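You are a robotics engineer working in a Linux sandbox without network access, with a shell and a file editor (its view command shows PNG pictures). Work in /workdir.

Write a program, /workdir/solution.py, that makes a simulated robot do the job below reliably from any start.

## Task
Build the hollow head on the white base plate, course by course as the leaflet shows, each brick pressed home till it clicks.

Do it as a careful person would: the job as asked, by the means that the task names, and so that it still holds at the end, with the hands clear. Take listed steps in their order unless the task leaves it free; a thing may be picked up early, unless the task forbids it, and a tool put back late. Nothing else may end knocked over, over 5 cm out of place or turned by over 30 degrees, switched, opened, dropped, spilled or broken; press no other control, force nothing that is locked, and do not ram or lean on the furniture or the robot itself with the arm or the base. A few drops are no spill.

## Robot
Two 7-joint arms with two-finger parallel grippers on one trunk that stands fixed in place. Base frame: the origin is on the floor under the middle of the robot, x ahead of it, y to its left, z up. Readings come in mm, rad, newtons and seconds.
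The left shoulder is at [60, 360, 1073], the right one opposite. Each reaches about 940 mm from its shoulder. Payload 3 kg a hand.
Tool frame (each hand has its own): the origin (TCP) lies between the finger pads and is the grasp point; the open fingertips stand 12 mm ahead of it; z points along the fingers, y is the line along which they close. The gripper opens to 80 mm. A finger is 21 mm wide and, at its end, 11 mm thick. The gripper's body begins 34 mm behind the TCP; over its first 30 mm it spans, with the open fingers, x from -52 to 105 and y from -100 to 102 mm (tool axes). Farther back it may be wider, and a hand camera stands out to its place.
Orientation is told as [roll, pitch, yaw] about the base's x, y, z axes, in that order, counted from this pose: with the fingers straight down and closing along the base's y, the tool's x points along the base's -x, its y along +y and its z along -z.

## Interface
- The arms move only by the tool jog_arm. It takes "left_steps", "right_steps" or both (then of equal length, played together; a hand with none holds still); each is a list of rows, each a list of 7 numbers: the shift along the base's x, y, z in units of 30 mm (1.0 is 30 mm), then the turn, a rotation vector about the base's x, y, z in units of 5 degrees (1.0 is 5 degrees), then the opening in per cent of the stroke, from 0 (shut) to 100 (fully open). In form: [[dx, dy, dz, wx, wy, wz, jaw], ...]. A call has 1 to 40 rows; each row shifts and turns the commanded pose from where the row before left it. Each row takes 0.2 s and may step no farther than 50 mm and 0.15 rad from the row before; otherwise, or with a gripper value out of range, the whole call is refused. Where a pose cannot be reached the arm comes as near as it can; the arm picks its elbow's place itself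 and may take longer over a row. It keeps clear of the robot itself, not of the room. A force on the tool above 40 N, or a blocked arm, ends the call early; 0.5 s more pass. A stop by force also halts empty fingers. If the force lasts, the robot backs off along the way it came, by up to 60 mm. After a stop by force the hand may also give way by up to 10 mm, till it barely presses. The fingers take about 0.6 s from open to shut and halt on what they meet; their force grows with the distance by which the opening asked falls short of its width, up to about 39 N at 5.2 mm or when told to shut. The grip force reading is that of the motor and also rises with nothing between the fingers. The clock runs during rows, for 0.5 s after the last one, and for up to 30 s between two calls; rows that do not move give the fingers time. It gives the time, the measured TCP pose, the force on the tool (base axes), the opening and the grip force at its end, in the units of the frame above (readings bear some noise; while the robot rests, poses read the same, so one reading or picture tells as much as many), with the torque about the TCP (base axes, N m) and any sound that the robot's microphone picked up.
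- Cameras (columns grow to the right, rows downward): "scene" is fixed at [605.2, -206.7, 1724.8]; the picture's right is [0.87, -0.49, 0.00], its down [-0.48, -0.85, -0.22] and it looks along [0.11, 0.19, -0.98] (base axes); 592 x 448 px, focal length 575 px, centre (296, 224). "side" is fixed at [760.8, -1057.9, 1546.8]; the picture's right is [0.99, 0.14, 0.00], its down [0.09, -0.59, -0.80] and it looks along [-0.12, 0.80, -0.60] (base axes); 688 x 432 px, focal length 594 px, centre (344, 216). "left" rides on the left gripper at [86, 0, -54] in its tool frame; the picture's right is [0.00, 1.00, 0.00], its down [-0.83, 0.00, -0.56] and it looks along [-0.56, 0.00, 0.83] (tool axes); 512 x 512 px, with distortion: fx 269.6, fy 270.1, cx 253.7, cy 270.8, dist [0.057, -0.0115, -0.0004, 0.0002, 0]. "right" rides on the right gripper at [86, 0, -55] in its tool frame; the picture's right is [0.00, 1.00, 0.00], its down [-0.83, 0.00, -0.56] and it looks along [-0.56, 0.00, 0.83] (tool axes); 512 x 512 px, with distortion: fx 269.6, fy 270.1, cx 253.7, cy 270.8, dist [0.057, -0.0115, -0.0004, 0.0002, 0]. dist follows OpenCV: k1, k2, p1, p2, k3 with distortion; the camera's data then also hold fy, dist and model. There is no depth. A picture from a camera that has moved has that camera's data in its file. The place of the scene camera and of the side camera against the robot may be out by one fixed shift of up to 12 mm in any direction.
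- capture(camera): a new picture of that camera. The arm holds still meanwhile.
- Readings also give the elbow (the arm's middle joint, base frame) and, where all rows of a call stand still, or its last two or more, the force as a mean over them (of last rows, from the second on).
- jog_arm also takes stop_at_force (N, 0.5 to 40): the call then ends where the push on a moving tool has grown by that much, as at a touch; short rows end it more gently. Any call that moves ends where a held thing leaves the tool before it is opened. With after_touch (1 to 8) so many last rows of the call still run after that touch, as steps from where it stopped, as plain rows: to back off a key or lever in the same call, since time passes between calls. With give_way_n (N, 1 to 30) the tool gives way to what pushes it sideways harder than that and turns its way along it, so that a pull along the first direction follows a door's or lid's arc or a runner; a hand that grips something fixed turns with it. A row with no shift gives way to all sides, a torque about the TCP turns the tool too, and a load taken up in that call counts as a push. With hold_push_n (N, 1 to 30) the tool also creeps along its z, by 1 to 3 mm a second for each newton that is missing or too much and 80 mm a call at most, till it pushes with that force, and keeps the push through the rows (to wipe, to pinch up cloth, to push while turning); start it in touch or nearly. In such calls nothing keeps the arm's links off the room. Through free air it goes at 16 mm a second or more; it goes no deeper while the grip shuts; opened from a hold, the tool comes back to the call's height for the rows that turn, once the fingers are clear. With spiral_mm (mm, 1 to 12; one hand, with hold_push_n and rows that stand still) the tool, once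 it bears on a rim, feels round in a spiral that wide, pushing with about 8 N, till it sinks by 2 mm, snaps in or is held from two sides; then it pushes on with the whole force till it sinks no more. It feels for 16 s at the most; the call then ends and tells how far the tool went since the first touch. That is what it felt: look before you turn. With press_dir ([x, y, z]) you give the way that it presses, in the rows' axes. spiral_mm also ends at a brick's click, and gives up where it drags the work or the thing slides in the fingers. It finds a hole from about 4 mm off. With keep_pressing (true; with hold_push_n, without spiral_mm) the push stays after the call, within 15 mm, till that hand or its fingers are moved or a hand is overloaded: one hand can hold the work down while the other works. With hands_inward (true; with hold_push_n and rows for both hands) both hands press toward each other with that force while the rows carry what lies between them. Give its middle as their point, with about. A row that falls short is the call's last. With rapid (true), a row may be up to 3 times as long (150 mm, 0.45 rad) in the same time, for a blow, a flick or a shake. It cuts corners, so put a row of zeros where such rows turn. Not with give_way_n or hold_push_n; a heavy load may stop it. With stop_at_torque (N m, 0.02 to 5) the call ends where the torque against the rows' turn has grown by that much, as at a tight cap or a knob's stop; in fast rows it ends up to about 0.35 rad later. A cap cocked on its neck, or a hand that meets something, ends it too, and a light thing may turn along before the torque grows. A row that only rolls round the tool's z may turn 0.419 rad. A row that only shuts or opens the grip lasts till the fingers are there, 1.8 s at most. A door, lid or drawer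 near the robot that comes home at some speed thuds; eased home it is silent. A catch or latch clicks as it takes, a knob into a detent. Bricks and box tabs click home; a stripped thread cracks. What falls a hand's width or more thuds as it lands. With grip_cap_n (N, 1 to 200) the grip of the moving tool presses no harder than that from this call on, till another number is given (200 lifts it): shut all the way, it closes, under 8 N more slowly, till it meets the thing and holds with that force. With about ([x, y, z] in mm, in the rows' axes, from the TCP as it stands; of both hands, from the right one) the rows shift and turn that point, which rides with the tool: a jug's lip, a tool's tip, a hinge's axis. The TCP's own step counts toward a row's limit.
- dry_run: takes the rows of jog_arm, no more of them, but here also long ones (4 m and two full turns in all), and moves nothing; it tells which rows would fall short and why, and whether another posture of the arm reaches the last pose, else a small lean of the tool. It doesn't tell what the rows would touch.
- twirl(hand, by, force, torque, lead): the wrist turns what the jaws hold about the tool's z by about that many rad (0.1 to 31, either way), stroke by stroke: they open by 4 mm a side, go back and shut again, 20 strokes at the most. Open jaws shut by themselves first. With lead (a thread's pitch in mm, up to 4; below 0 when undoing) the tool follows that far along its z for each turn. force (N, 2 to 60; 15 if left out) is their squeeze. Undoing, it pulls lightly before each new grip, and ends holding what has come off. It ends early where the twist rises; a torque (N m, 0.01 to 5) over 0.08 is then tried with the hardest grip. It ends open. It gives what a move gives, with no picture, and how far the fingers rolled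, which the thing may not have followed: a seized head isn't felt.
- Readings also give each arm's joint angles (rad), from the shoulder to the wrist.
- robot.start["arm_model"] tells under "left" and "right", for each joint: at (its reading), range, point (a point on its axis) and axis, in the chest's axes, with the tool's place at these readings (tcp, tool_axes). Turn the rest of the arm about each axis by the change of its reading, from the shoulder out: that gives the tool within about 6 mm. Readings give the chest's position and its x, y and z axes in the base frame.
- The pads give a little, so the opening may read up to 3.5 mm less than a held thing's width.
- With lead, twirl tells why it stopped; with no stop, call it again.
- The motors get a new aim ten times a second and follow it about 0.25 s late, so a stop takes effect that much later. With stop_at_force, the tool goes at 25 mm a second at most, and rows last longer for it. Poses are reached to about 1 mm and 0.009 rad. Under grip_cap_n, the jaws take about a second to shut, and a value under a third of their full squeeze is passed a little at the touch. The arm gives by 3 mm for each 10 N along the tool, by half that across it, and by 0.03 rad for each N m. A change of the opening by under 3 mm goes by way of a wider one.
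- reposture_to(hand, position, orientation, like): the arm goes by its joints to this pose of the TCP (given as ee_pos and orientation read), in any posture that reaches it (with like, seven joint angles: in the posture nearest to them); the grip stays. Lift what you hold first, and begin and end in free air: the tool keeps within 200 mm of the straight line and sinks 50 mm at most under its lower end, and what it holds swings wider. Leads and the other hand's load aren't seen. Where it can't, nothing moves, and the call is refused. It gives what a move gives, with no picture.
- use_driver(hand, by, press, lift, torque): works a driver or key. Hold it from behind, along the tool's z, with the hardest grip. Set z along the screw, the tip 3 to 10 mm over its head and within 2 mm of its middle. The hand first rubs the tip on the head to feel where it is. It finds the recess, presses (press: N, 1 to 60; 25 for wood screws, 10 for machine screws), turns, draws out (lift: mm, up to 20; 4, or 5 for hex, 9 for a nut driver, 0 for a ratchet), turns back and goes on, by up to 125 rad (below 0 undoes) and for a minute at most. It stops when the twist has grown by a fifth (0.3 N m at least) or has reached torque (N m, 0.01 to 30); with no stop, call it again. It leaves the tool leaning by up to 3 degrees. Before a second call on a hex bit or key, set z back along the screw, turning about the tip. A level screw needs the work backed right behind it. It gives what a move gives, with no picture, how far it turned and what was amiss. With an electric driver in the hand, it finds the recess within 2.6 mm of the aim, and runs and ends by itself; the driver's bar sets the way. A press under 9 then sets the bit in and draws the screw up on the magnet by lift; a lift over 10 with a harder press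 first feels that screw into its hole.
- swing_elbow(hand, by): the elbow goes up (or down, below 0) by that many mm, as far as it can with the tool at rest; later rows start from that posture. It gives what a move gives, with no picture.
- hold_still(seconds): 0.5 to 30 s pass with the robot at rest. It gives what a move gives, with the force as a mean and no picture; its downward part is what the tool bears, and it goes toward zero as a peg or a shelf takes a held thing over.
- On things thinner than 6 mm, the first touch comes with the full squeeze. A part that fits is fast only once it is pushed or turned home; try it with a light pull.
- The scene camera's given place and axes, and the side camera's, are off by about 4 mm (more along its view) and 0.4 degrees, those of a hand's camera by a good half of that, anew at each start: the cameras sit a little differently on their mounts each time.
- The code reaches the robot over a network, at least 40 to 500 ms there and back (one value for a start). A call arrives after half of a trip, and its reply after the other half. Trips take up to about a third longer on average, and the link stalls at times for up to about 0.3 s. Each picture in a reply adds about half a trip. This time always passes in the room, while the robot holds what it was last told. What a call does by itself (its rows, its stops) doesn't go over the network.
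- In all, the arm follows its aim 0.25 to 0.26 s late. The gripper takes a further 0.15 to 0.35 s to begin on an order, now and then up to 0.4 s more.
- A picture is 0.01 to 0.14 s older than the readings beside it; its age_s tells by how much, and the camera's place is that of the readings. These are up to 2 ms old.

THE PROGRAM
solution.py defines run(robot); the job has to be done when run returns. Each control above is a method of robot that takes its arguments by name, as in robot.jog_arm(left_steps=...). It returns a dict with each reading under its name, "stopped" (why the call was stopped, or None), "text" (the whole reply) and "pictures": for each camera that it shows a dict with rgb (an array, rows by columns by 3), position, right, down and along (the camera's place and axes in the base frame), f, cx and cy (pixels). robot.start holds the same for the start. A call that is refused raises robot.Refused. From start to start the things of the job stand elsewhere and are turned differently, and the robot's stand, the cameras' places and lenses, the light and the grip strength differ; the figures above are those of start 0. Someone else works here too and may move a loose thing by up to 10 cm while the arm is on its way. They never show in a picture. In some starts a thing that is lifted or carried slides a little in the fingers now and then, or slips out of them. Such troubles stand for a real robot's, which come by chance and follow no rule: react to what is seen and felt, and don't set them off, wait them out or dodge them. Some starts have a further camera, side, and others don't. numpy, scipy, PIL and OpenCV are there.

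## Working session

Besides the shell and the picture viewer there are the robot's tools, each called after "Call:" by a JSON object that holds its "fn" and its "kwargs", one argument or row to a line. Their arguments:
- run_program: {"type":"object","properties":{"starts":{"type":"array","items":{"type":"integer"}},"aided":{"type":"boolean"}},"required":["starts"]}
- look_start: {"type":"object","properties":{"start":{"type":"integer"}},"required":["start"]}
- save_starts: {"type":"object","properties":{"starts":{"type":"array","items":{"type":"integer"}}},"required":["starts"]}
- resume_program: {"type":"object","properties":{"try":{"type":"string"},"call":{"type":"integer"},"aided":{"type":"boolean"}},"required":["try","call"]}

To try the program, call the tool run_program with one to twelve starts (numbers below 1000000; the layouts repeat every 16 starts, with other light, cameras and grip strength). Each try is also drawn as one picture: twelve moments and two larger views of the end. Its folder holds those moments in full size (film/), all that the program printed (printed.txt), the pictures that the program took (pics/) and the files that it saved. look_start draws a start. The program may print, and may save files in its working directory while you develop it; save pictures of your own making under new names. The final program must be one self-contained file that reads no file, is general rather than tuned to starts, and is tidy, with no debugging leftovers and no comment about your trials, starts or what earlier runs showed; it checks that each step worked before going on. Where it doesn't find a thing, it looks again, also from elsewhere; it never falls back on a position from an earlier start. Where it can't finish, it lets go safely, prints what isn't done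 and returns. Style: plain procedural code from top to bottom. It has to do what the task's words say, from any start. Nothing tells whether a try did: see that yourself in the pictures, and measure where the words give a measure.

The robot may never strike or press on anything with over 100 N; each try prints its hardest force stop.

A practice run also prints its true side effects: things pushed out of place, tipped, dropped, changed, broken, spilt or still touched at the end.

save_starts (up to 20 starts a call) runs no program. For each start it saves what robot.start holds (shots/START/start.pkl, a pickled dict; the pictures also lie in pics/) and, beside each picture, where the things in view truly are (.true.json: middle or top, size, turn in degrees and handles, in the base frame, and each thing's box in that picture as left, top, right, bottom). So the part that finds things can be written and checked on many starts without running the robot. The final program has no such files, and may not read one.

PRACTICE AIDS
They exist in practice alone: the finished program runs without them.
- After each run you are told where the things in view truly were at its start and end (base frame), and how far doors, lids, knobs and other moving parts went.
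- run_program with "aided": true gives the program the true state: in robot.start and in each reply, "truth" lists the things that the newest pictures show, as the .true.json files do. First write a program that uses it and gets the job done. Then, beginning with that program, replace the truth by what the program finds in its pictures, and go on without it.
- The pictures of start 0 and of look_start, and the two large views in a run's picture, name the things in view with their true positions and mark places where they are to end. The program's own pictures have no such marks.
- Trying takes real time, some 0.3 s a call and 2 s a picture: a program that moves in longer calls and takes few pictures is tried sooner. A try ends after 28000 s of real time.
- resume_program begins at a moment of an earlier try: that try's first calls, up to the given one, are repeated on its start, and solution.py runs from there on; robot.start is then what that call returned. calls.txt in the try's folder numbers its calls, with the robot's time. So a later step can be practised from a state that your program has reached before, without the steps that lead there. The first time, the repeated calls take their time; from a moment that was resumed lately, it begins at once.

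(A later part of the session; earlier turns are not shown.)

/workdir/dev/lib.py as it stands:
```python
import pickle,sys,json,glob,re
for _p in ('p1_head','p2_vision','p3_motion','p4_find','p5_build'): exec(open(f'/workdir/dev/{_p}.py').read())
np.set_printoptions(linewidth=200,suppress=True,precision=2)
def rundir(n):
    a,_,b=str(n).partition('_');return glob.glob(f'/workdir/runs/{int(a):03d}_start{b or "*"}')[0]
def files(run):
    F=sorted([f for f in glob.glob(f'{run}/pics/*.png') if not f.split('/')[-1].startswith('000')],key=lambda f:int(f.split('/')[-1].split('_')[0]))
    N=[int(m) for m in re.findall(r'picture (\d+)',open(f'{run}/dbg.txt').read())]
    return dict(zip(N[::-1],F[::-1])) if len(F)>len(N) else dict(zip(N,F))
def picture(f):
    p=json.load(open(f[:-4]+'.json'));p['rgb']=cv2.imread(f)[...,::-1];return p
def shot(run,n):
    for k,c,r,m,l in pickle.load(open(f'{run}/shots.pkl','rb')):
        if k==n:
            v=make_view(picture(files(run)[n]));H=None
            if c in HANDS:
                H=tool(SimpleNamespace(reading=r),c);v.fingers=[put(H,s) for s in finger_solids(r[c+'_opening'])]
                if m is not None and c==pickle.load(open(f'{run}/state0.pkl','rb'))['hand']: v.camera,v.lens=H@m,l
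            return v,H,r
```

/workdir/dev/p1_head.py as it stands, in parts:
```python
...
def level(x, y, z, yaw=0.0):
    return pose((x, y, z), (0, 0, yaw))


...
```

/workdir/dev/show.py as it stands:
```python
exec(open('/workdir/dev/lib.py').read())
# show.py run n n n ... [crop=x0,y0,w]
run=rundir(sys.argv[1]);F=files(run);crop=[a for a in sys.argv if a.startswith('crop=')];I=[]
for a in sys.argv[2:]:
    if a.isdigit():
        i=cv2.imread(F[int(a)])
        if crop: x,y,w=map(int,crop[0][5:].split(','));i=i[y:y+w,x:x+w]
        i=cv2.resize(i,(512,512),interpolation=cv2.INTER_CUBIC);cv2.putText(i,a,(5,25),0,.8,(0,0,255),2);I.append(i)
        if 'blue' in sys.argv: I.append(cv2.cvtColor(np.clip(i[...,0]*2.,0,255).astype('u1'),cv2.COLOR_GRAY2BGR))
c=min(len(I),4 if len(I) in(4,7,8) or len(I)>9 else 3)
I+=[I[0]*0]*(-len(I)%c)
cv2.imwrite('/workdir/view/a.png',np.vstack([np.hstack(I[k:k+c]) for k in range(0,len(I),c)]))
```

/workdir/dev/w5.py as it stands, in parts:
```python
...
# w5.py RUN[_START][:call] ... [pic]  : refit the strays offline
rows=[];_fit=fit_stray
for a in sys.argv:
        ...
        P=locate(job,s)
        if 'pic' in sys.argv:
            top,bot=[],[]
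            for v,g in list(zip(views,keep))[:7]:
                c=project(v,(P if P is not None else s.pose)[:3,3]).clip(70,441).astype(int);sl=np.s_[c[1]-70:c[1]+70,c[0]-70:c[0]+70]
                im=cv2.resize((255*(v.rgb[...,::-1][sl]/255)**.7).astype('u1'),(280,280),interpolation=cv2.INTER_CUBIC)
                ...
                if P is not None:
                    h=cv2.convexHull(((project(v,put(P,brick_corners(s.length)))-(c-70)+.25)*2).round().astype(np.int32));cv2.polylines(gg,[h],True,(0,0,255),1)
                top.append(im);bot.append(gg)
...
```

```bash
cd /workdir/runs; awk '/missed/,/ZZZ/' 023_start20/dbg.txt | cut -c1-220 | head -70; cd ../dev;  python3 show.py 23_20 51 53 55 57 59 61 63 65 67 69
```

```text
  missed 0.0
   short [-2.29 -2.43  4.45 -0.    0.   -0.  ]
  picture 78 left
   short [-2.54 -3.17  3.85 -0.    0.01  0.  ]
  picture 80 left
   short [-3.97 -2.1   4.05  0.   -0.    0.  ]
  picture 82 left
   short [-2.96 -2.28  4.05  0.   -0.   -0.  ]
  picture 84 left
   short [-1.98 -2.49  5.75  0.    0.    0.  ]
  picture 86 left
   short [-3.07 -3.25  3.35  0.    0.   -0.01]
  picture 88 left
   short [-2.01 -1.46  4.65 -0.    0.   -0.  ]
  picture 90 left
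  stray 90 black 4 [561.11 270.59] views [78, 80, 82, 84, 86, 88, 90] truth [([570.0, 269.0, 746.0], 48.0, 164.0, 0)]
  stray fit [575.52 268.09 744.72] [  0.04  -0.05 163.75] cover 518.4166465658341 gap -0.14219451661836047
   short [-2.68 -0.51  4.65  0.    0.   -0.  ]
   ! stopped in row 12 (left hand): the force on the tool passed its limit at 40 N (the readings are from after the stop); the commanded pose is now the measured one None
  picture 95 left
  picture 97 left
  picture 99 left
  picture 101 left
  picture 103 left
  picture 105 left
  picture 107 left
  stray 107 black 4 [575.52 268.08] views [95, 97, 99, 101, 103, 105, 107] truth [([570.0, 269.0, 746.0], 48.0, 164.0, 0)]
  stray fit [573.38 268.25 744.95] [ -0.05  -0.56 -17.33] cover 459.6918708144678 gap -0.05578518413381062
   settled 2 [-0.03 -0.95 -0.2 ] [ 0.95 -0.3  -0.52]
  gripped left 33.80960993482631 14.5 40.1 [  0.2   -0.71 -15.51] 0.0
  put down at [571.41 263.59 755.56]
  picture 118 left
  seen black 4 [499.28 270.97] 82.5 0.36
   settled 1 [-0.42  0.07 -0.05] [0.53 3.96 4.3 ]
  gripped left 34.0 14.7 39.9 [ -0.01  -0.49 -15.55] 0
  picture 124 left
   plate [ 0.12 -0.34  0.24] [-1.7  -0.25  1.97] [1. 1. 0. 1. 1.] 606 0.15
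  plate [512.25 103.36] 29.85 end 0.8999999999999977
  picture 128 left
   plate [0.08 0.98 0.12] [ 3.66 -1.71  3.49] [1.   1.   1.   0.5  0.99] 349 0.24
    off [0.37 0.02 0.99] [ 0.17  4.39 -2.4 ] [ 0.73 -0.13  1.29] [511.84 104.25]
  picture 130 left
   plate [-0.37  0.43  0.08] [ 3.42 -0.1  -0.17] [1.   1.   1.   0.42 0.97] 346 0.23
    off [-0.34  0.01  1.65] [ 0.19  4.85 -2.24] [-0.38  0.04  2.54] [511.3  104.44]
  picture 132 left
   plate [-0.01 -0.31  0.13] [ 1.57 -0.73 -0.71] [1.   1.   1.   0.42 0.97] 344 0.22
    off [-0.32  0.01  1.64] [-1.96 -3.75 -1.52] [-0.5  -0.52  2.5 ] [511.44 104.16]
  picture 134 left
   plate [0.81 0.31 0.14] [ 2.32 -0.38 -2.2 ] [1.   1.   1.   0.42 0.99] 348 0.23
    off [-0.31  0.01  1.61] [-2.44 -4.43 -1.32] [-0.81 -0.53  3.52] [511.99 104.84]
  picture 136 left
   plate [0.52 0.26 0.1 ] [ 2.08 -1.06  2.11] [1.   1.   1.   0.5  0.99] 349 0.24
    off [-0.33  0.01  1.56] [ 0.5   4.98 -1.43] [-0.38  0.47  2.72] [512.31 105.32]
  picture 138 left
   plate [ 1.01 -0.3   0.1 ] [ 2.   -1.58 -0.33] [1.   1.   1.   0.33 0.97] 344 0.23
    off [-0.31 -0.    1.56] [-2.26 -4.09 -1.1 ] [0.84 0.55 4.57] [513.33 105.57]
  picture 140 left
   plate [-1.23 -0.53  0.09] [ 2.31 -2.31  0.01] [1.   1.   1.   0.42 0.98] 345 0.23
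    off [-0.32  0.    1.56] [-1.16 -2.62 -1.11] [-0.42 -0.31  2.63] [512.53 104.5 ]
  picture 142 left
   plate [ 1.1  -0.02  0.05] [ 2.58 -2.3   6.85] [1.   1.   1.   0.42 0.97] 347 0.23
    off [-0.34  0.01  1.6 ] [ 0.93  3.22 -0.95] [-0.32  0.53  2.18] [513.49 105.03]
  picture 144 left
   plate [-0.23 -0.12 -0.01] [ 2.87 -0.55 -0.06] [1.   1.   1.   0.42 0.98] 347 0.23
    off [-0.33  0.01  1.55] [ 0.55  3.28 -0.9 ] [-0.54  0.37  3.02] [513.35 104.81]
  picture 146 left
   plate [0.05 1.56 0.09] [ 2.44 -0.6  -2.13] [1.   1.   1.   0.5  0.98] 349 0.23
    off [-0.33  0.01  1.56] [ 0.91  3.54 -0.77] [-0.29  0.04  0.74] [512.61 106.18]
  picture 148 left
   plate [ 0.84 -1.07  0.06] [ 3.06 -1.28  2.21] [1.   1.   1.   0.33 0.97] 342 0.23
```

View /workdir/view/a.png

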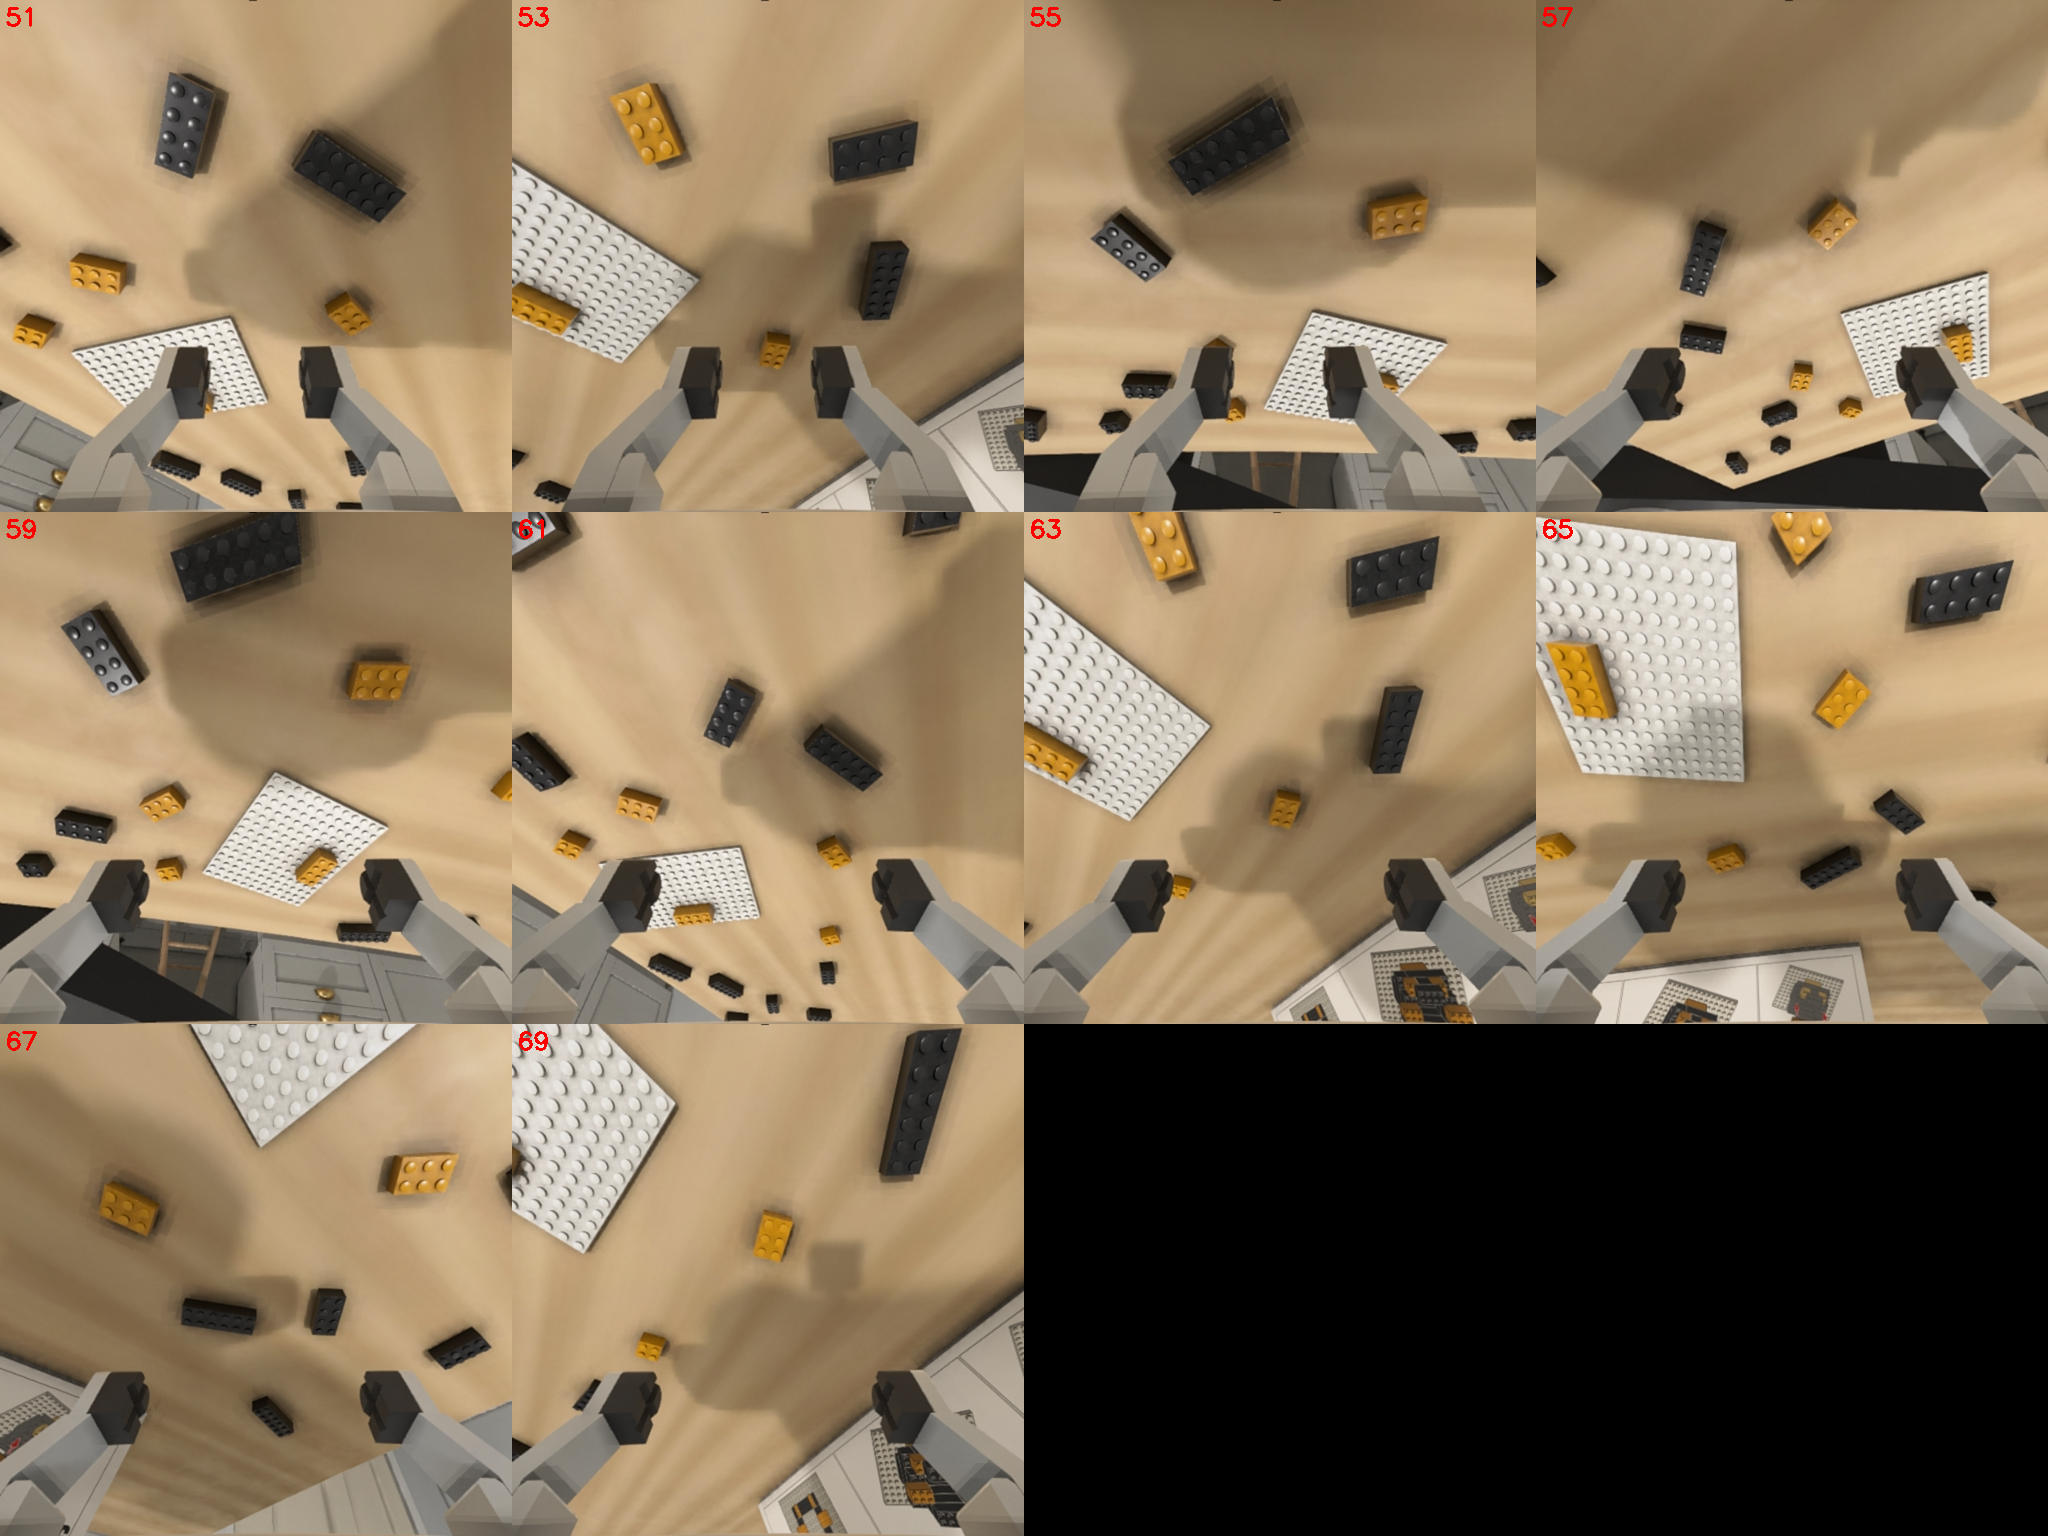

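```bash
cd /workdir/runs; awk '/== part 5/,/ZZZ/' 023_start45/dbg.txt | grep -vE "^   plate|picture|settled" | cut -c1-250 | head -90
```

```text
== part 5 black 6 call 165 t 258.7 loose 12 14:33:50
   short [-0.71  4.86  0.3   0.    0.   -0.  ]
   elbow [-86.9, 639.4, 1168.9] [-2.246, 1.45, 2.316, 2.571, -0.853, 1.833, 0.475]
   elbow [-139.3, 468.8, 1306.7] [-2.84, 0.977, 2.566, 2.641, -0.469, 1.412, 0.033] [-1.11  5.06  0.2   0.    0.    0.  ] s: [-0.977, -0.817, -0.185, 2.667, -0.14, 1.285, -1.066]
right_elbow: [-48.5, -220.1, 1349.5]
chest position: [0.0, -0.2, 1073.2]
chest axes: [[1.0, 0.0, 0.0], [0.0, 1.0, 0.0001], [0.0, -0.0001, 1.0]]
  seen black 6 [ 471.09 -392.64] 102.8 0.26
  gripped right 65.79999999999984 46.5 27.9 [  0.77   0.29 -14.74] 0.0
  put down at [ 405.7  -238.93  754.8 ]
   ! stopped in row 12 (right hand): the force on the tool changed by as much as was asked; the commanded pose now lies on the row's line, as far along as the tool got None
   detour 0 110 0
   short [-1.21  4.49 -1.84  0.   -0.   -0.  ]
  seen black 6 [ 404.76 -240.36] 126.8 0.16
   short [-2.03  4.35 -0.84  0.   -0.    0.  ]
   short [ 0.07  4.75 -0.14  0.   -0.01  0.  ]
  gripped left 34.0 14.6 28.3 [  6.14  -0.11 -15.63] 0
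   short [ 0.23  4.75 -0.04  0.   -0.    0.  ]
  plate [ 332.63 -324.41] -46.19 end -0.2200000000000033
   ! reach out of reach, approached as far as the arm can: row 1 (row 1: the arm would meet the other arm; short by 23.0 mm and 0.0 rad)
   short [-12.37  54.43  -0.34   0.01   0.     0.01]
  plate [ 332.72 -324.16] -46.27 end 0.01999999999999691
   ! reach out of reach, approached as far as the arm can: row 1 (row 1: the arm would meet the other arm; short by 16.0 mm and 0.0 rad)
   short [-16.57   6.36  -0.54   0.     0.    -0.  ]
  put down at [ 389.65 -234.4   755.7 ]
  seen black 6 [ 392.63 -238.26] 138.0 0.23
  gripped left 34.0 14.7 28.1 [  6.74   0.86 -15.62] 0
  plate [ 332.78 -324.49] -46.21 end 0.29999999999999716
   ! reach out of reach, approached as far as the arm can: row 1 (row 1: the arm would meet the other arm; short by 26.0 mm and 0.0 rad)
   short [-11.87  51.34   0.56   0.01   0.    -0.  ]
  plate [ 332.6  -324.31] -46.27 end 0.01999999999999691
   ! reach out of reach, approached as far as the arm can: row 1 (row 1: the arm would meet the other arm; short by 19.0 mm and 0.0 rad)
   short [-16.25   7.41   1.76   0.    -0.    -0.  ]
  put down at [ 388.83 -233.66  755.7 ]
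  seen black 6 [ 394.33 -238.02] 138.0 0.27
  gripped left 34.0 14.2 27.5 [  6.48   0.17 -15.58] 0
  plate [ 332.74 -324.66] -46.2 end 0.9799999999999978
   ! reach out of reach, approached as far as the arm can: row 1 (row 1: the arm would meet the other arm; short by 27.0 mm and 0.0 rad)
   short [-13.6   50.77   0.46  -0.    -0.     0.  ]
  plate [ 332.93 -324.55] -46.18 end -0.020000000000003126
   ! reach out of reach, approached as far as the arm can: row 1 (row 1: the arm would meet the other arm; short by 18.0 mm and 0.0 rad)
   short [-16.9    9.28  -0.24  -0.    -0.     0.  ]
  put down at [ 388.44 -233.31  755.6 ]
  seen black 6 [ 393.48 -239.61] 138.0 0.32
  gripped left 34.0 15.0 28.1 [  6.2   -0.71 -15.91] 0
  plate [ 332.85 -324.4 ] -46.26 end 0.5799999999999974
   ! reach out of reach, approached as far as the arm can: row 1 (row 1: the arm would meet the other arm; short by 26.0 mm and 0.0 rad)
   short [-12.29  53.51  -0.54   0.     0.01  -0.  ]
  plate [ 332.8  -324.37] -46.21 end -0.020000000000003126
   ! reach out of reach, approached as far as the arm can: row 1 (row 1: the arm would meet the other arm; short by 17.0 mm and 0.0 rad)
   short [-16.14   6.84   0.06   0.     0.     0.  ]
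  put down at [ 389.09 -233.85  756.  ]
  seen black 6 [ 392.21 -238.5 ] 138.0 0.34
  gripped left 34.0 14.7 28.1 [  6.66   0.74 -15.26] 0
  plate [ 332.72 -324.44] -46.18 end 0.3399999999999972
   ! reach out of reach, approached as far as the arm can: row 1 (row 1: the arm would meet the other arm; short by 27.0 mm and 0.0 rad)
   short [-13.78  53.94  -0.64  -0.    -0.    -0.  ]
  plate [ 332.78 -324.41] -46.18 end -0.020000000000003126
   ! reach out of reach, approached as far as the arm can: row 1 (row 1: the arm would meet the other arm; short by 20.0 mm and 0.0 rad)
   short [-17.21   9.46  -0.34  -0.    -0.     0.  ]
  put down at [ 388.81 -233.65  755.3 ]
  seen black 6 [ 394.72 -238.7 ] 138.0 0.34
  gripped left 34.0 14.8 27.6 [  5.27  -0.39 -15.95] 0
  plate [ 332.74 -324.53] -46.19 end 0.01999999999999691
   ! reach out of reach, approached as far as the arm can: row 1 (row 1: the arm would meet the other arm; short by 25.0 mm and 0.0 rad)
   short [-10.86  50.11  -0.54   0.    -0.    -0.  ]
  plate [ 332.66 -324.36] -46.21 end -0.020000000000003126
   ! reach out of reach, approached as far as the arm can: row 1 (row 1: the arm would meet the other arm; short by 17.0 mm and 0.0 rad)
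   short [-17.23   7.75  -1.64  -0.     0.    -0.  ]
  put down at [ 390.1 -234.8  756. ]
Stopped: a black 2 x 6 brick would not click.
   elbow [-115.4, 597.6, 1213.2] [-2.405, 1.295, 2.339, 2.583, -0.77, 1.698, 0.344]
   elbow [-140.9, 465.5, 1309.3] [-2.855, 0.97, 2.566, 2.637, -0.473, 1.41, 0.012] [-0.21 -1.14  0.6   0.    0.    0.  ] s: [-0.974, -0.819, -0.187, 2.663, -0.138, 1.292, -1.07]
right_elbow: [-52.0, -224.8, 1347.4]
chest position: [0.1, -0.0, 1073.2]
chest axes: [[1.0, 0.0, -0.0001], [0.0, 1.0, 0.0], [0.0001, 0.0, 1.0]]
left 130 [ 1.54 17.55 55.45] [-1.49  2.71  0.19]
Not done: step 4, black 2 x 6 brick.
Not done: step 5, black 2 x 6 brick.
Not done: step 5, black 2 x 6 brick.
Not done: step 6, black 2 x 4 brick.
Not done: step 6, black 2 x 4 brick.
Not done: step 6, black 2 x 4 brick.
Not done: step 7, yellow 2 x 2 brick.
Not done: step 7, yellow 2 x 2 brick.
Not done: step 7, black 2 x 2 brick.
Not done: step 8, black 2 x 4 brick.
Not done: step 8, black 2 x 4 brick.
Not done: step 9, yellow 2 x 3 brick.
Not done: step 9, yellow 2 x 3 brick.
```

```bash
cd /workdir/runs; for s in 16 23 24 25 26 27 34; do echo "--- $s"; grep -E "== part|stray|lost|missed|gripped .* [-0-9]+\.[0-9]+$" 023_start$s/dbg.txt | awk '/== part/{p=$0; next} {if(p){print substr(p,1,30); p=""} print}' | sed -E 's/views \[[^]]*\]//' | cut -c1-190 | head -42; done
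```

```text
--- 16
== part 8 black 4 call 240 t 4
  lost it [652.  -82.  815.6]
  stray 265 black 4 [652. -82.]  truth [([655.0, -90.0, 770.0], 32.0, 135.0, 0)]
  stray fit [ 621.2  -114.25  745.17] [ -0.06  -0.11 -43.84] cover 119.58174202311636 gap -5.364017241534805
--- 23
== part 7 black 6 call 239 t 4
  gripped left 33.799999999999955 14.7 24.2 [-18.6    0.33 -14.53] 0.0
== part 8 black 4 call 279 t 5
  gripped left 33.7999999999995 14.7 24.2 [  3.35   0.04 -17.21] 0.0
== part 9 black 4 call 321 t 5
  gripped left 49.79999999999973 30.7 24.2 [ -3.28   0.42 -16.71] 0.0
== part 10 black 4 call 359 t 
  gripped right 33.799999999999955 14.8 23.7 [ -0.17   0.62 -15.43] 0.0
  lost it [578.4  40.1 818.4]
  stray 396 black 4 [578.4  40.1]  truth [([580.0, 45.0, 749.0], 32.0, -139.0, 12)]
  stray fit [579.52  44.11 747.86] [-0.66 11.61 45.32] cover 396.81392192976244 gap -0.10112464462970361
  gripped left 33.99593383527008 14.9 24.4 [ -0.52  -0.17 -19.73] 0.0
== part 12 yellow 2 call 484 t
  lost it [632.1 -53.7 763.3]
  stray 579 yellow 2 [632.1 -53.7]  truth [([636.0, -52.0, 746.0], 16.0, -32.0, 0)]
  stray fit [635.98 -51.89 744.68] [ 0.12 -0.02 59.14] cover 301.19773447020015 gap -0.01201285242098038
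  gripped left 33.80399898982489 14.7 24.1 [ -0.59  -0.5  -15.14] 0.0
== part 13 black 2 call 611 t 
  stray 631 black 2 [ 416.09 -213.57]  truth []
  stray fit [ 366.08 -206.27  749.78] [ 20.    25.4  -34.13] cover 60.14288773243537 gap 0.0028124491093421966
  missed 0.1
  stray 652 black 2 [ 365.4  -203.82]  truth []
  stray fit [ 349.23 -210.9   746.27] [  5.16  -7.21 -77.36] cover 86.13310517363844 gap -0.041596053955117895
  missed 0.0
  stray 673 black 2 [ 349.79 -211.4 ]  truth []
  stray fit [ 301.63 -185.88  748.06] [ -17.01    9.94 -155.01] cover 83.4386256898207 gap 0.030499197040853687
  missed 0.0
  stray 694 black 2 [ 301.76 -184.28]  truth []
  stray fit [ 262.88 -163.65  746.92] [ 14.73  -2.94 -66.44] cover 35.093205514645916 gap 0.0010693160370465193
  missed 0.0
  stray 716 black 2 [ 264.09 -163.38]  truth []
  stray fit [ 306.34 -223.73  745.36] [  -0.56    4.62 -172.75] cover 23.431521774182983 gap -0.005651877328091359
--- 24
== part 7 black 6 call 213 t 3
  gripped right 33.79999999999933 14.6 43.1 [-14.92   0.74 -20.34] 0.0
  lost it [656.4 -87.2 815.5]
  stray 253 black 6 [656.4 -87.2]  truth [([679.0, -134.0, 746.0], 48.0, 36.0, 0)]
  stray fit [ 679.22 -133.37  744.46] [   1.19    0.05 -143.27] cover 905.7254223462545 gap -0.5286678241748177
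  gripped right 65.81019582077636 46.3 43.0 [ -0.05   0.46 -15.83] 0.0
== part 9 black 4 call 339 t 5
  lost it [700.1 -57.2 816.9]
  stray 363 black 4 [700.1 -57.2]  truth [([712.0, -104.0, 746.0], 32.0, -142.0, 0)]
  stray fit [ 711.92 -103.69  744.8 ] [   0.85    0.06 -141.61] cover 525.3905200284406 gap -0.1340660178515236
  gripped right 49.812484525808145 30.6 43.1 [ -3.83  -0.19 -15.45] 0.0
== part 10 black 4 call 398 t 
  lost it [669.7 -88.8 814.8]
  stray 425 black 4 [669.7 -88.8]  truth []
  stray fit [ 681.23 -106.66  749.97] [-1.7  -0.1  35.74] cover 485.3045902722849 gap 0.006172893959319525
  gripped right 49.82010298471823 31.2 42.7 [ -0.24  -0.25 -14.99] 0.0
--- 25
== part 2 black 4 call 73 t 12
  gripped left 49.799999999999955 30.6 36.5 [  0.05   0.24 -17.28] 0.0
  stray 103 black 4 [787.42  99.89]  truth [([796.0, 129.0, 746.0], 32.0, -140.0, 0), ([788.0, 100.0, 746.0], 32.0, 163.0, 0)]
  stray fit [787.01 110.96 744.91] [ 0.14  0.43 78.33] cover 435.14459634950555 gap -0.037259825483829445
  stray 120 black 4 [786.99 110.92]  truth [([796.0, 129.0, 746.0], 32.0, -140.0, 0), ([788.0, 100.0, 746.0], 32.0, 162.0, 0)]
  stray fit [786.38 112.85 745.12] [   0.78   -0.55 -108.71] cover 443.12429970557884 gap 0.04712639186584511
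  stray 137 black 4 [786.43 112.78]  truth [([796.0, 129.0, 746.0], 32.0, -140.0, 0), ([789.0, 99.0, 746.0], 32.0, 162.0, 0)]
  stray fit [795.18 128.93 744.75] [-0.25  0.62 41.36] cover 541.999224624986 gap -0.26024140561310105
  gripped left 33.84990329641482 14.6 36.9 [ -0.2    0.74 -15.85] 0.0
== part 7 black 6 call 294 t 5
  gripped left 65.80000000000018 46.6 37.0 [  0.2   -0.16 -15.29] 0.0
== part 9 black 4 call 352 t 6
  gripped left 33.80000000000018 14.4 37.0 [  0.22  -0.43 -14.59] 0.0
== part 10 black 4 call 388 t 
  gripped left 40.598373876248914 14.7 36.7 [  9.92   0.33 -15.97] 0.0
  lost it [728.3  76.  815.6]
  stray 423 black 4 [728.3  76. ]  truth [([736.0, 64.0, 746.0], 32.0, 102.0, 0)]
  stray fit [735.76  65.06 744.86] [ -0.49   0.64 104.14] cover 509.1001196890729 gap -0.19483328970125058
  gripped left 33.89846428299256 14.5 37.4 [  0.24  -0.26 -15.69] 0.0
== part 11 yellow 2 call 453 t
  lost it [689.1 137.2 815.5]
  stray 481 yellow 2 [689.1 137.2]  truth [([694.0, 141.0, 753.0], 16.0, 132.0, 90)]
  stray fit [692.64 139.89 753.36] [-91.29  -3.59 -47.32] cover 188.7670496511827 gap -0.07532424421726769
  gripped left 23.77479056846653 15.2 37.2 [ 12.47  -0.19 -19.9 ] 0.6457718232379019
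== part 12 yellow 2 call 510 t
  gripped left 33.80000000000018 14.5 37.4 [ -0.03  -0.29 -14.99] 0.0
  lost it [687.5 160.1 813.9]
  stray 543 yellow 2 [687.5 160.1]  truth [([624.0, 220.0, 746.0], 16.0, -112.0, 0)]
  stray fit [624.37 220.7  744.98] [  -0.45   -1.48 -110.62] cover 276.7621945560697 gap -0.09500363316635685
  gripped left 33.89139483480301 14.7 36.8 [  0.68   0.05 -14.89] 0.0
== part 13 black 2 call 573 t 
  lost it [686.5  89.9 813.8]
  stray 598 black 2 [686.5  89.9]  truth [([653.0, 133.0, 749.0], 16.0, -49.0, 180)]
  stray fit [651.41 130.34 754.65] [  36.73   -9.37 -123.38] cover 171.80565620757696 gap 0.002233368002794167
  stray 636 black 2 [652.54 127.11]  truth [([653.0, 133.0, 749.0], 16.0, -49.0, 180)]
  stray fit [654.2  128.06 753.48] [ -27.89   -4.77 -133.33] cover 159.82207338859354 gap 0.005113999358445698
  stray 675 black 2 [652.84 127.18]  truth [([653.0, 133.0, 749.0], 16.0, -49.0, 180)]
  stray fit [651.5  129.31 752.59] [-22.02   1.84  56.75] cover 149.02153950803816 gap 0.02054470126397523
  stray 713 black 2 [652.72 127.28]  truth [([653.0, 133.0, 749.0], 16.0, -49.0, 180)]
  stray fit [652.57 131.03 753.53] [  5.02 -28.72 145.37] cover 153.7221456189204 gap 0.02560702057330677
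--- 26
== part 9 black 4 call 285 t 4
  lost it [583.4 -60.4 816. ]
  stray 312 black 4 [583.4 -60.4]  truth [([583.0, -60.0, 770.0], 32.0, -155.0, 0)]
  stray fit [584.8  -85.55 748.54] [  0.38   0.5  113.75] cover 70.259998030391 gap -2.9971338557330913
--- 27
== part 5 black 6 call 145 t 2
  lost it [609.3  52.2 814.4]
  stray 171 black 6 [609.3  52.2]  truth [([615.0, 51.0, 760.0], 48.0, -15.0, 0)]
  stray fit [614.81  50.48 758.73] [  0.1    0.72 -14.35] cover 206.03662960620326 gap -0.2583316360066181
  gripped left 33.8217793743446 14.7 29.1 [  0.15   0.58 -15.79] 0.0
== part 6 black 6 call 218 t 3
  lost it [574.8  36.5 817.3]
  stray 244 black 6 [574.8  36.5]  truth [([579.0, 51.0, 760.0], 48.0, 75.0, 29)]
  stray fit [579.1   50.34 758.73] [   0.48  -24.24 -106.39] cover 349.4316806042219 gap -0.03695230636772062
  stray 261 black 6 [578.58  48.44]  truth [([579.0, 51.0, 760.0], 48.0, 75.0, 29)]
  stray fit [579.1   50.44 758.62] [   0.27  -23.88 -106.31] cover 349.899941817224 gap -0.0074013489220987605
  gripped left 55.312269229344395 23.9 28.8 [ -0.16   0.17 -33.28] 0.0
  lost it [515.1 123.9 771.3]
  stray 283 black 6 [515.1 123.9]  truth [([512.0, 138.0, 746.0], 48.0, 108.0, 0)]
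  stray fit [512.25 138.59 743.33] [ -0.49  -0.   107.63] cover 642.2751919147222 gap -1.164725752356503
  gripped left 22.895841684753123 15.0 29.1 [ -0.24  -0.19 -14.94] 0.0
== part 8 black 4 call 343 t 6
  lost it [613.2  63.9 816.6]
  stray 369 black 4 [613.2  63.9]  truth [([621.0, 55.0, 770.0], 32.0, -18.0, 0)]
  stray fit [600.4   28.66 753.34] [ 89.83  -0.61 160.76] cover 71.50541265049121 gap -0.008570812511971226
  gripped left 49.7999999999995 30.6 28.5 [  1.03  -0.02 -16.83] 0.0
--- 34
== part 4 black 6 call 147 t 2
  missed 0.0
  stray 168 black 6 [653.79  16.84]  truth []
  stray fit [593.24 -52.33 765.23] [-124.51  116.65 -115.82] cover 0.0 gap -0.013712931993040911
== part 6 black 6 call 228 t 4
  lost it [663.4 128.  814.5]
  stray 259 black 6 [663.4 128. ]  truth [([670.0, 134.0, 760.0], 48.0, -133.0, 1)]
  stray fit [670.22 132.56 759.44] [ 2.05  5.53 51.39] cover 180.80065557223992 gap -0.05663564263731935
  gripped left 23.354938250896453 16.2 41.9 [ 26.23  -0.34 -14.12] 0.0
```

```bash
cd /workdir/dev; python3 w5.py 23_16:265 23_26:312 23_27:369 23_25:598 pic
```

```text
23_16:265 black 4 built 8 [([655.0, -90.0, 770.0], 135.0, 0)]  stray fit [ 621.2  -114.25  745.17] [ -0.06  -0.11 -43.84] cover 119.58174202311636 gap -5.364017241534805
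23_26:312 black 4 built 9 [([583.0, -60.0, 770.0], -155.0, 0)]  stray fit [584.8  -85.55 748.54] [  0.38   0.5  113.75] cover 70.259998030391 gap -2.9971338557330913
23_27:369 black 4 built 8 [([621.0, 55.0, 770.0], -18.0, 0)]  stray fit [600.4   28.66 753.34] [ 89.83  -0.61 160.76] cover 71.50541265049121 gap -0.008570812511971226
23_25:598 black 2 built 13 [([653.0, 133.0, 749.0], -49.0, 180)]  stray fit [651.41 130.34 754.65] [  36.73   -9.37 -123.38] cover 171.80565620757696 gap 0.002233368002794167
```

View /workdir/view/a.png

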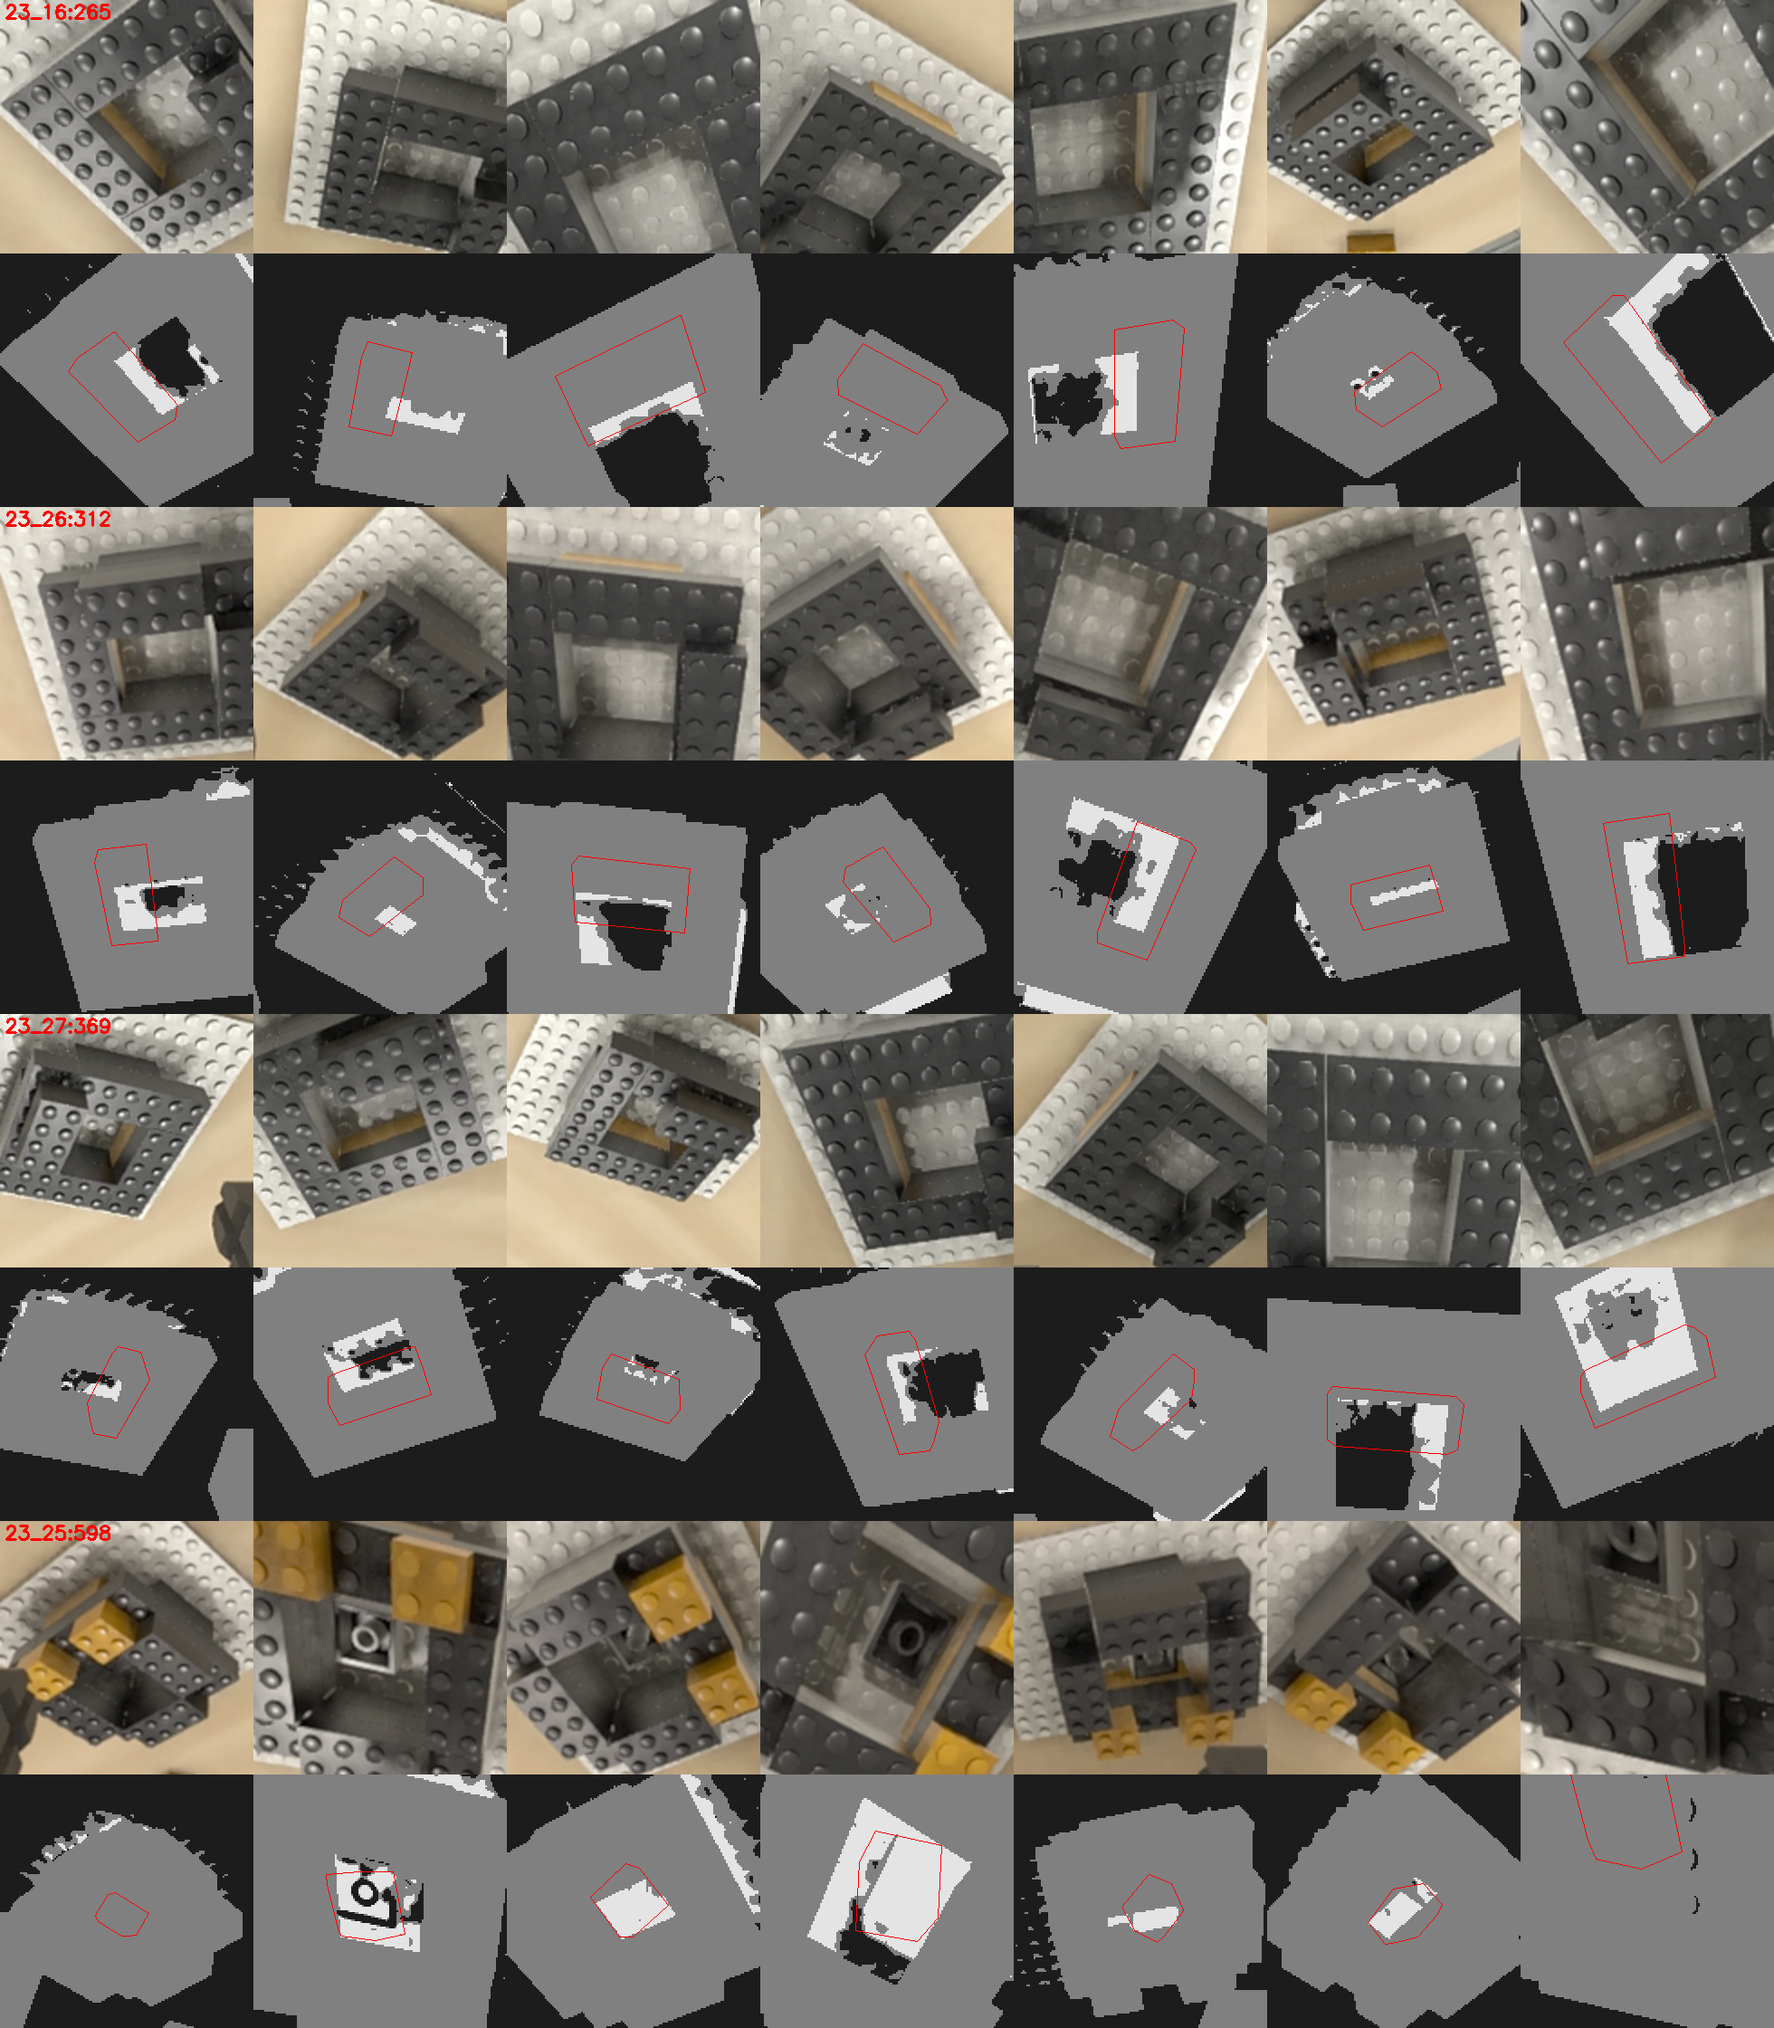

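```bash
cd /workdir/dev; python3 - <<'E'
s=open('w5.py').read()
s=s.replace("        if 'pic' in sys.argv:","        if 'true' in sys.argv and T: P=level(*T[0]['centre'][:2],T[0]['centre'][2]-5.6,np.radians(T[0]['yaw']))\n        if 'pic' in sys.argv:")
s=s.replace("clip(70,441)","clip(W,511-W)").replace("c[1]-70:c[1]+70,c[0]-70:c[0]+70","c[1]-W:c[1]+W,c[0]-W:c[0]+W").replace("-(c-70)+.25)*2)","-(c-W)+.25)*140/W)").replace("rows=[];","rows=[];W=70;")
open('w5.py','w').write(s)
E
python3 w5.py 23_16:265 23_26:312 23_27:369 pic true W=110
```

```text
23_16:265 black 4 built 8 [([655.0, -90.0, 770.0], 135.0, 0)]  stray fit [ 621.2  -114.25  745.17] [ -0.06  -0.11 -43.84] cover 119.58174202311636 gap -5.364017241534805
23_26:312 black 4 built 9 [([583.0, -60.0, 770.0], -155.0, 0)]  stray fit [584.8  -85.55 748.54] [  0.38   0.5  113.75] cover 70.259998030391 gap -2.9971338557330913
23_27:369 black 4 built 8 [([621.0, 55.0, 770.0], -18.0, 0)]  stray fit [600.4   28.66 753.34] [ 89.83  -0.61 160.76] cover 71.50541265049121 gap -0.008570812511971226
```

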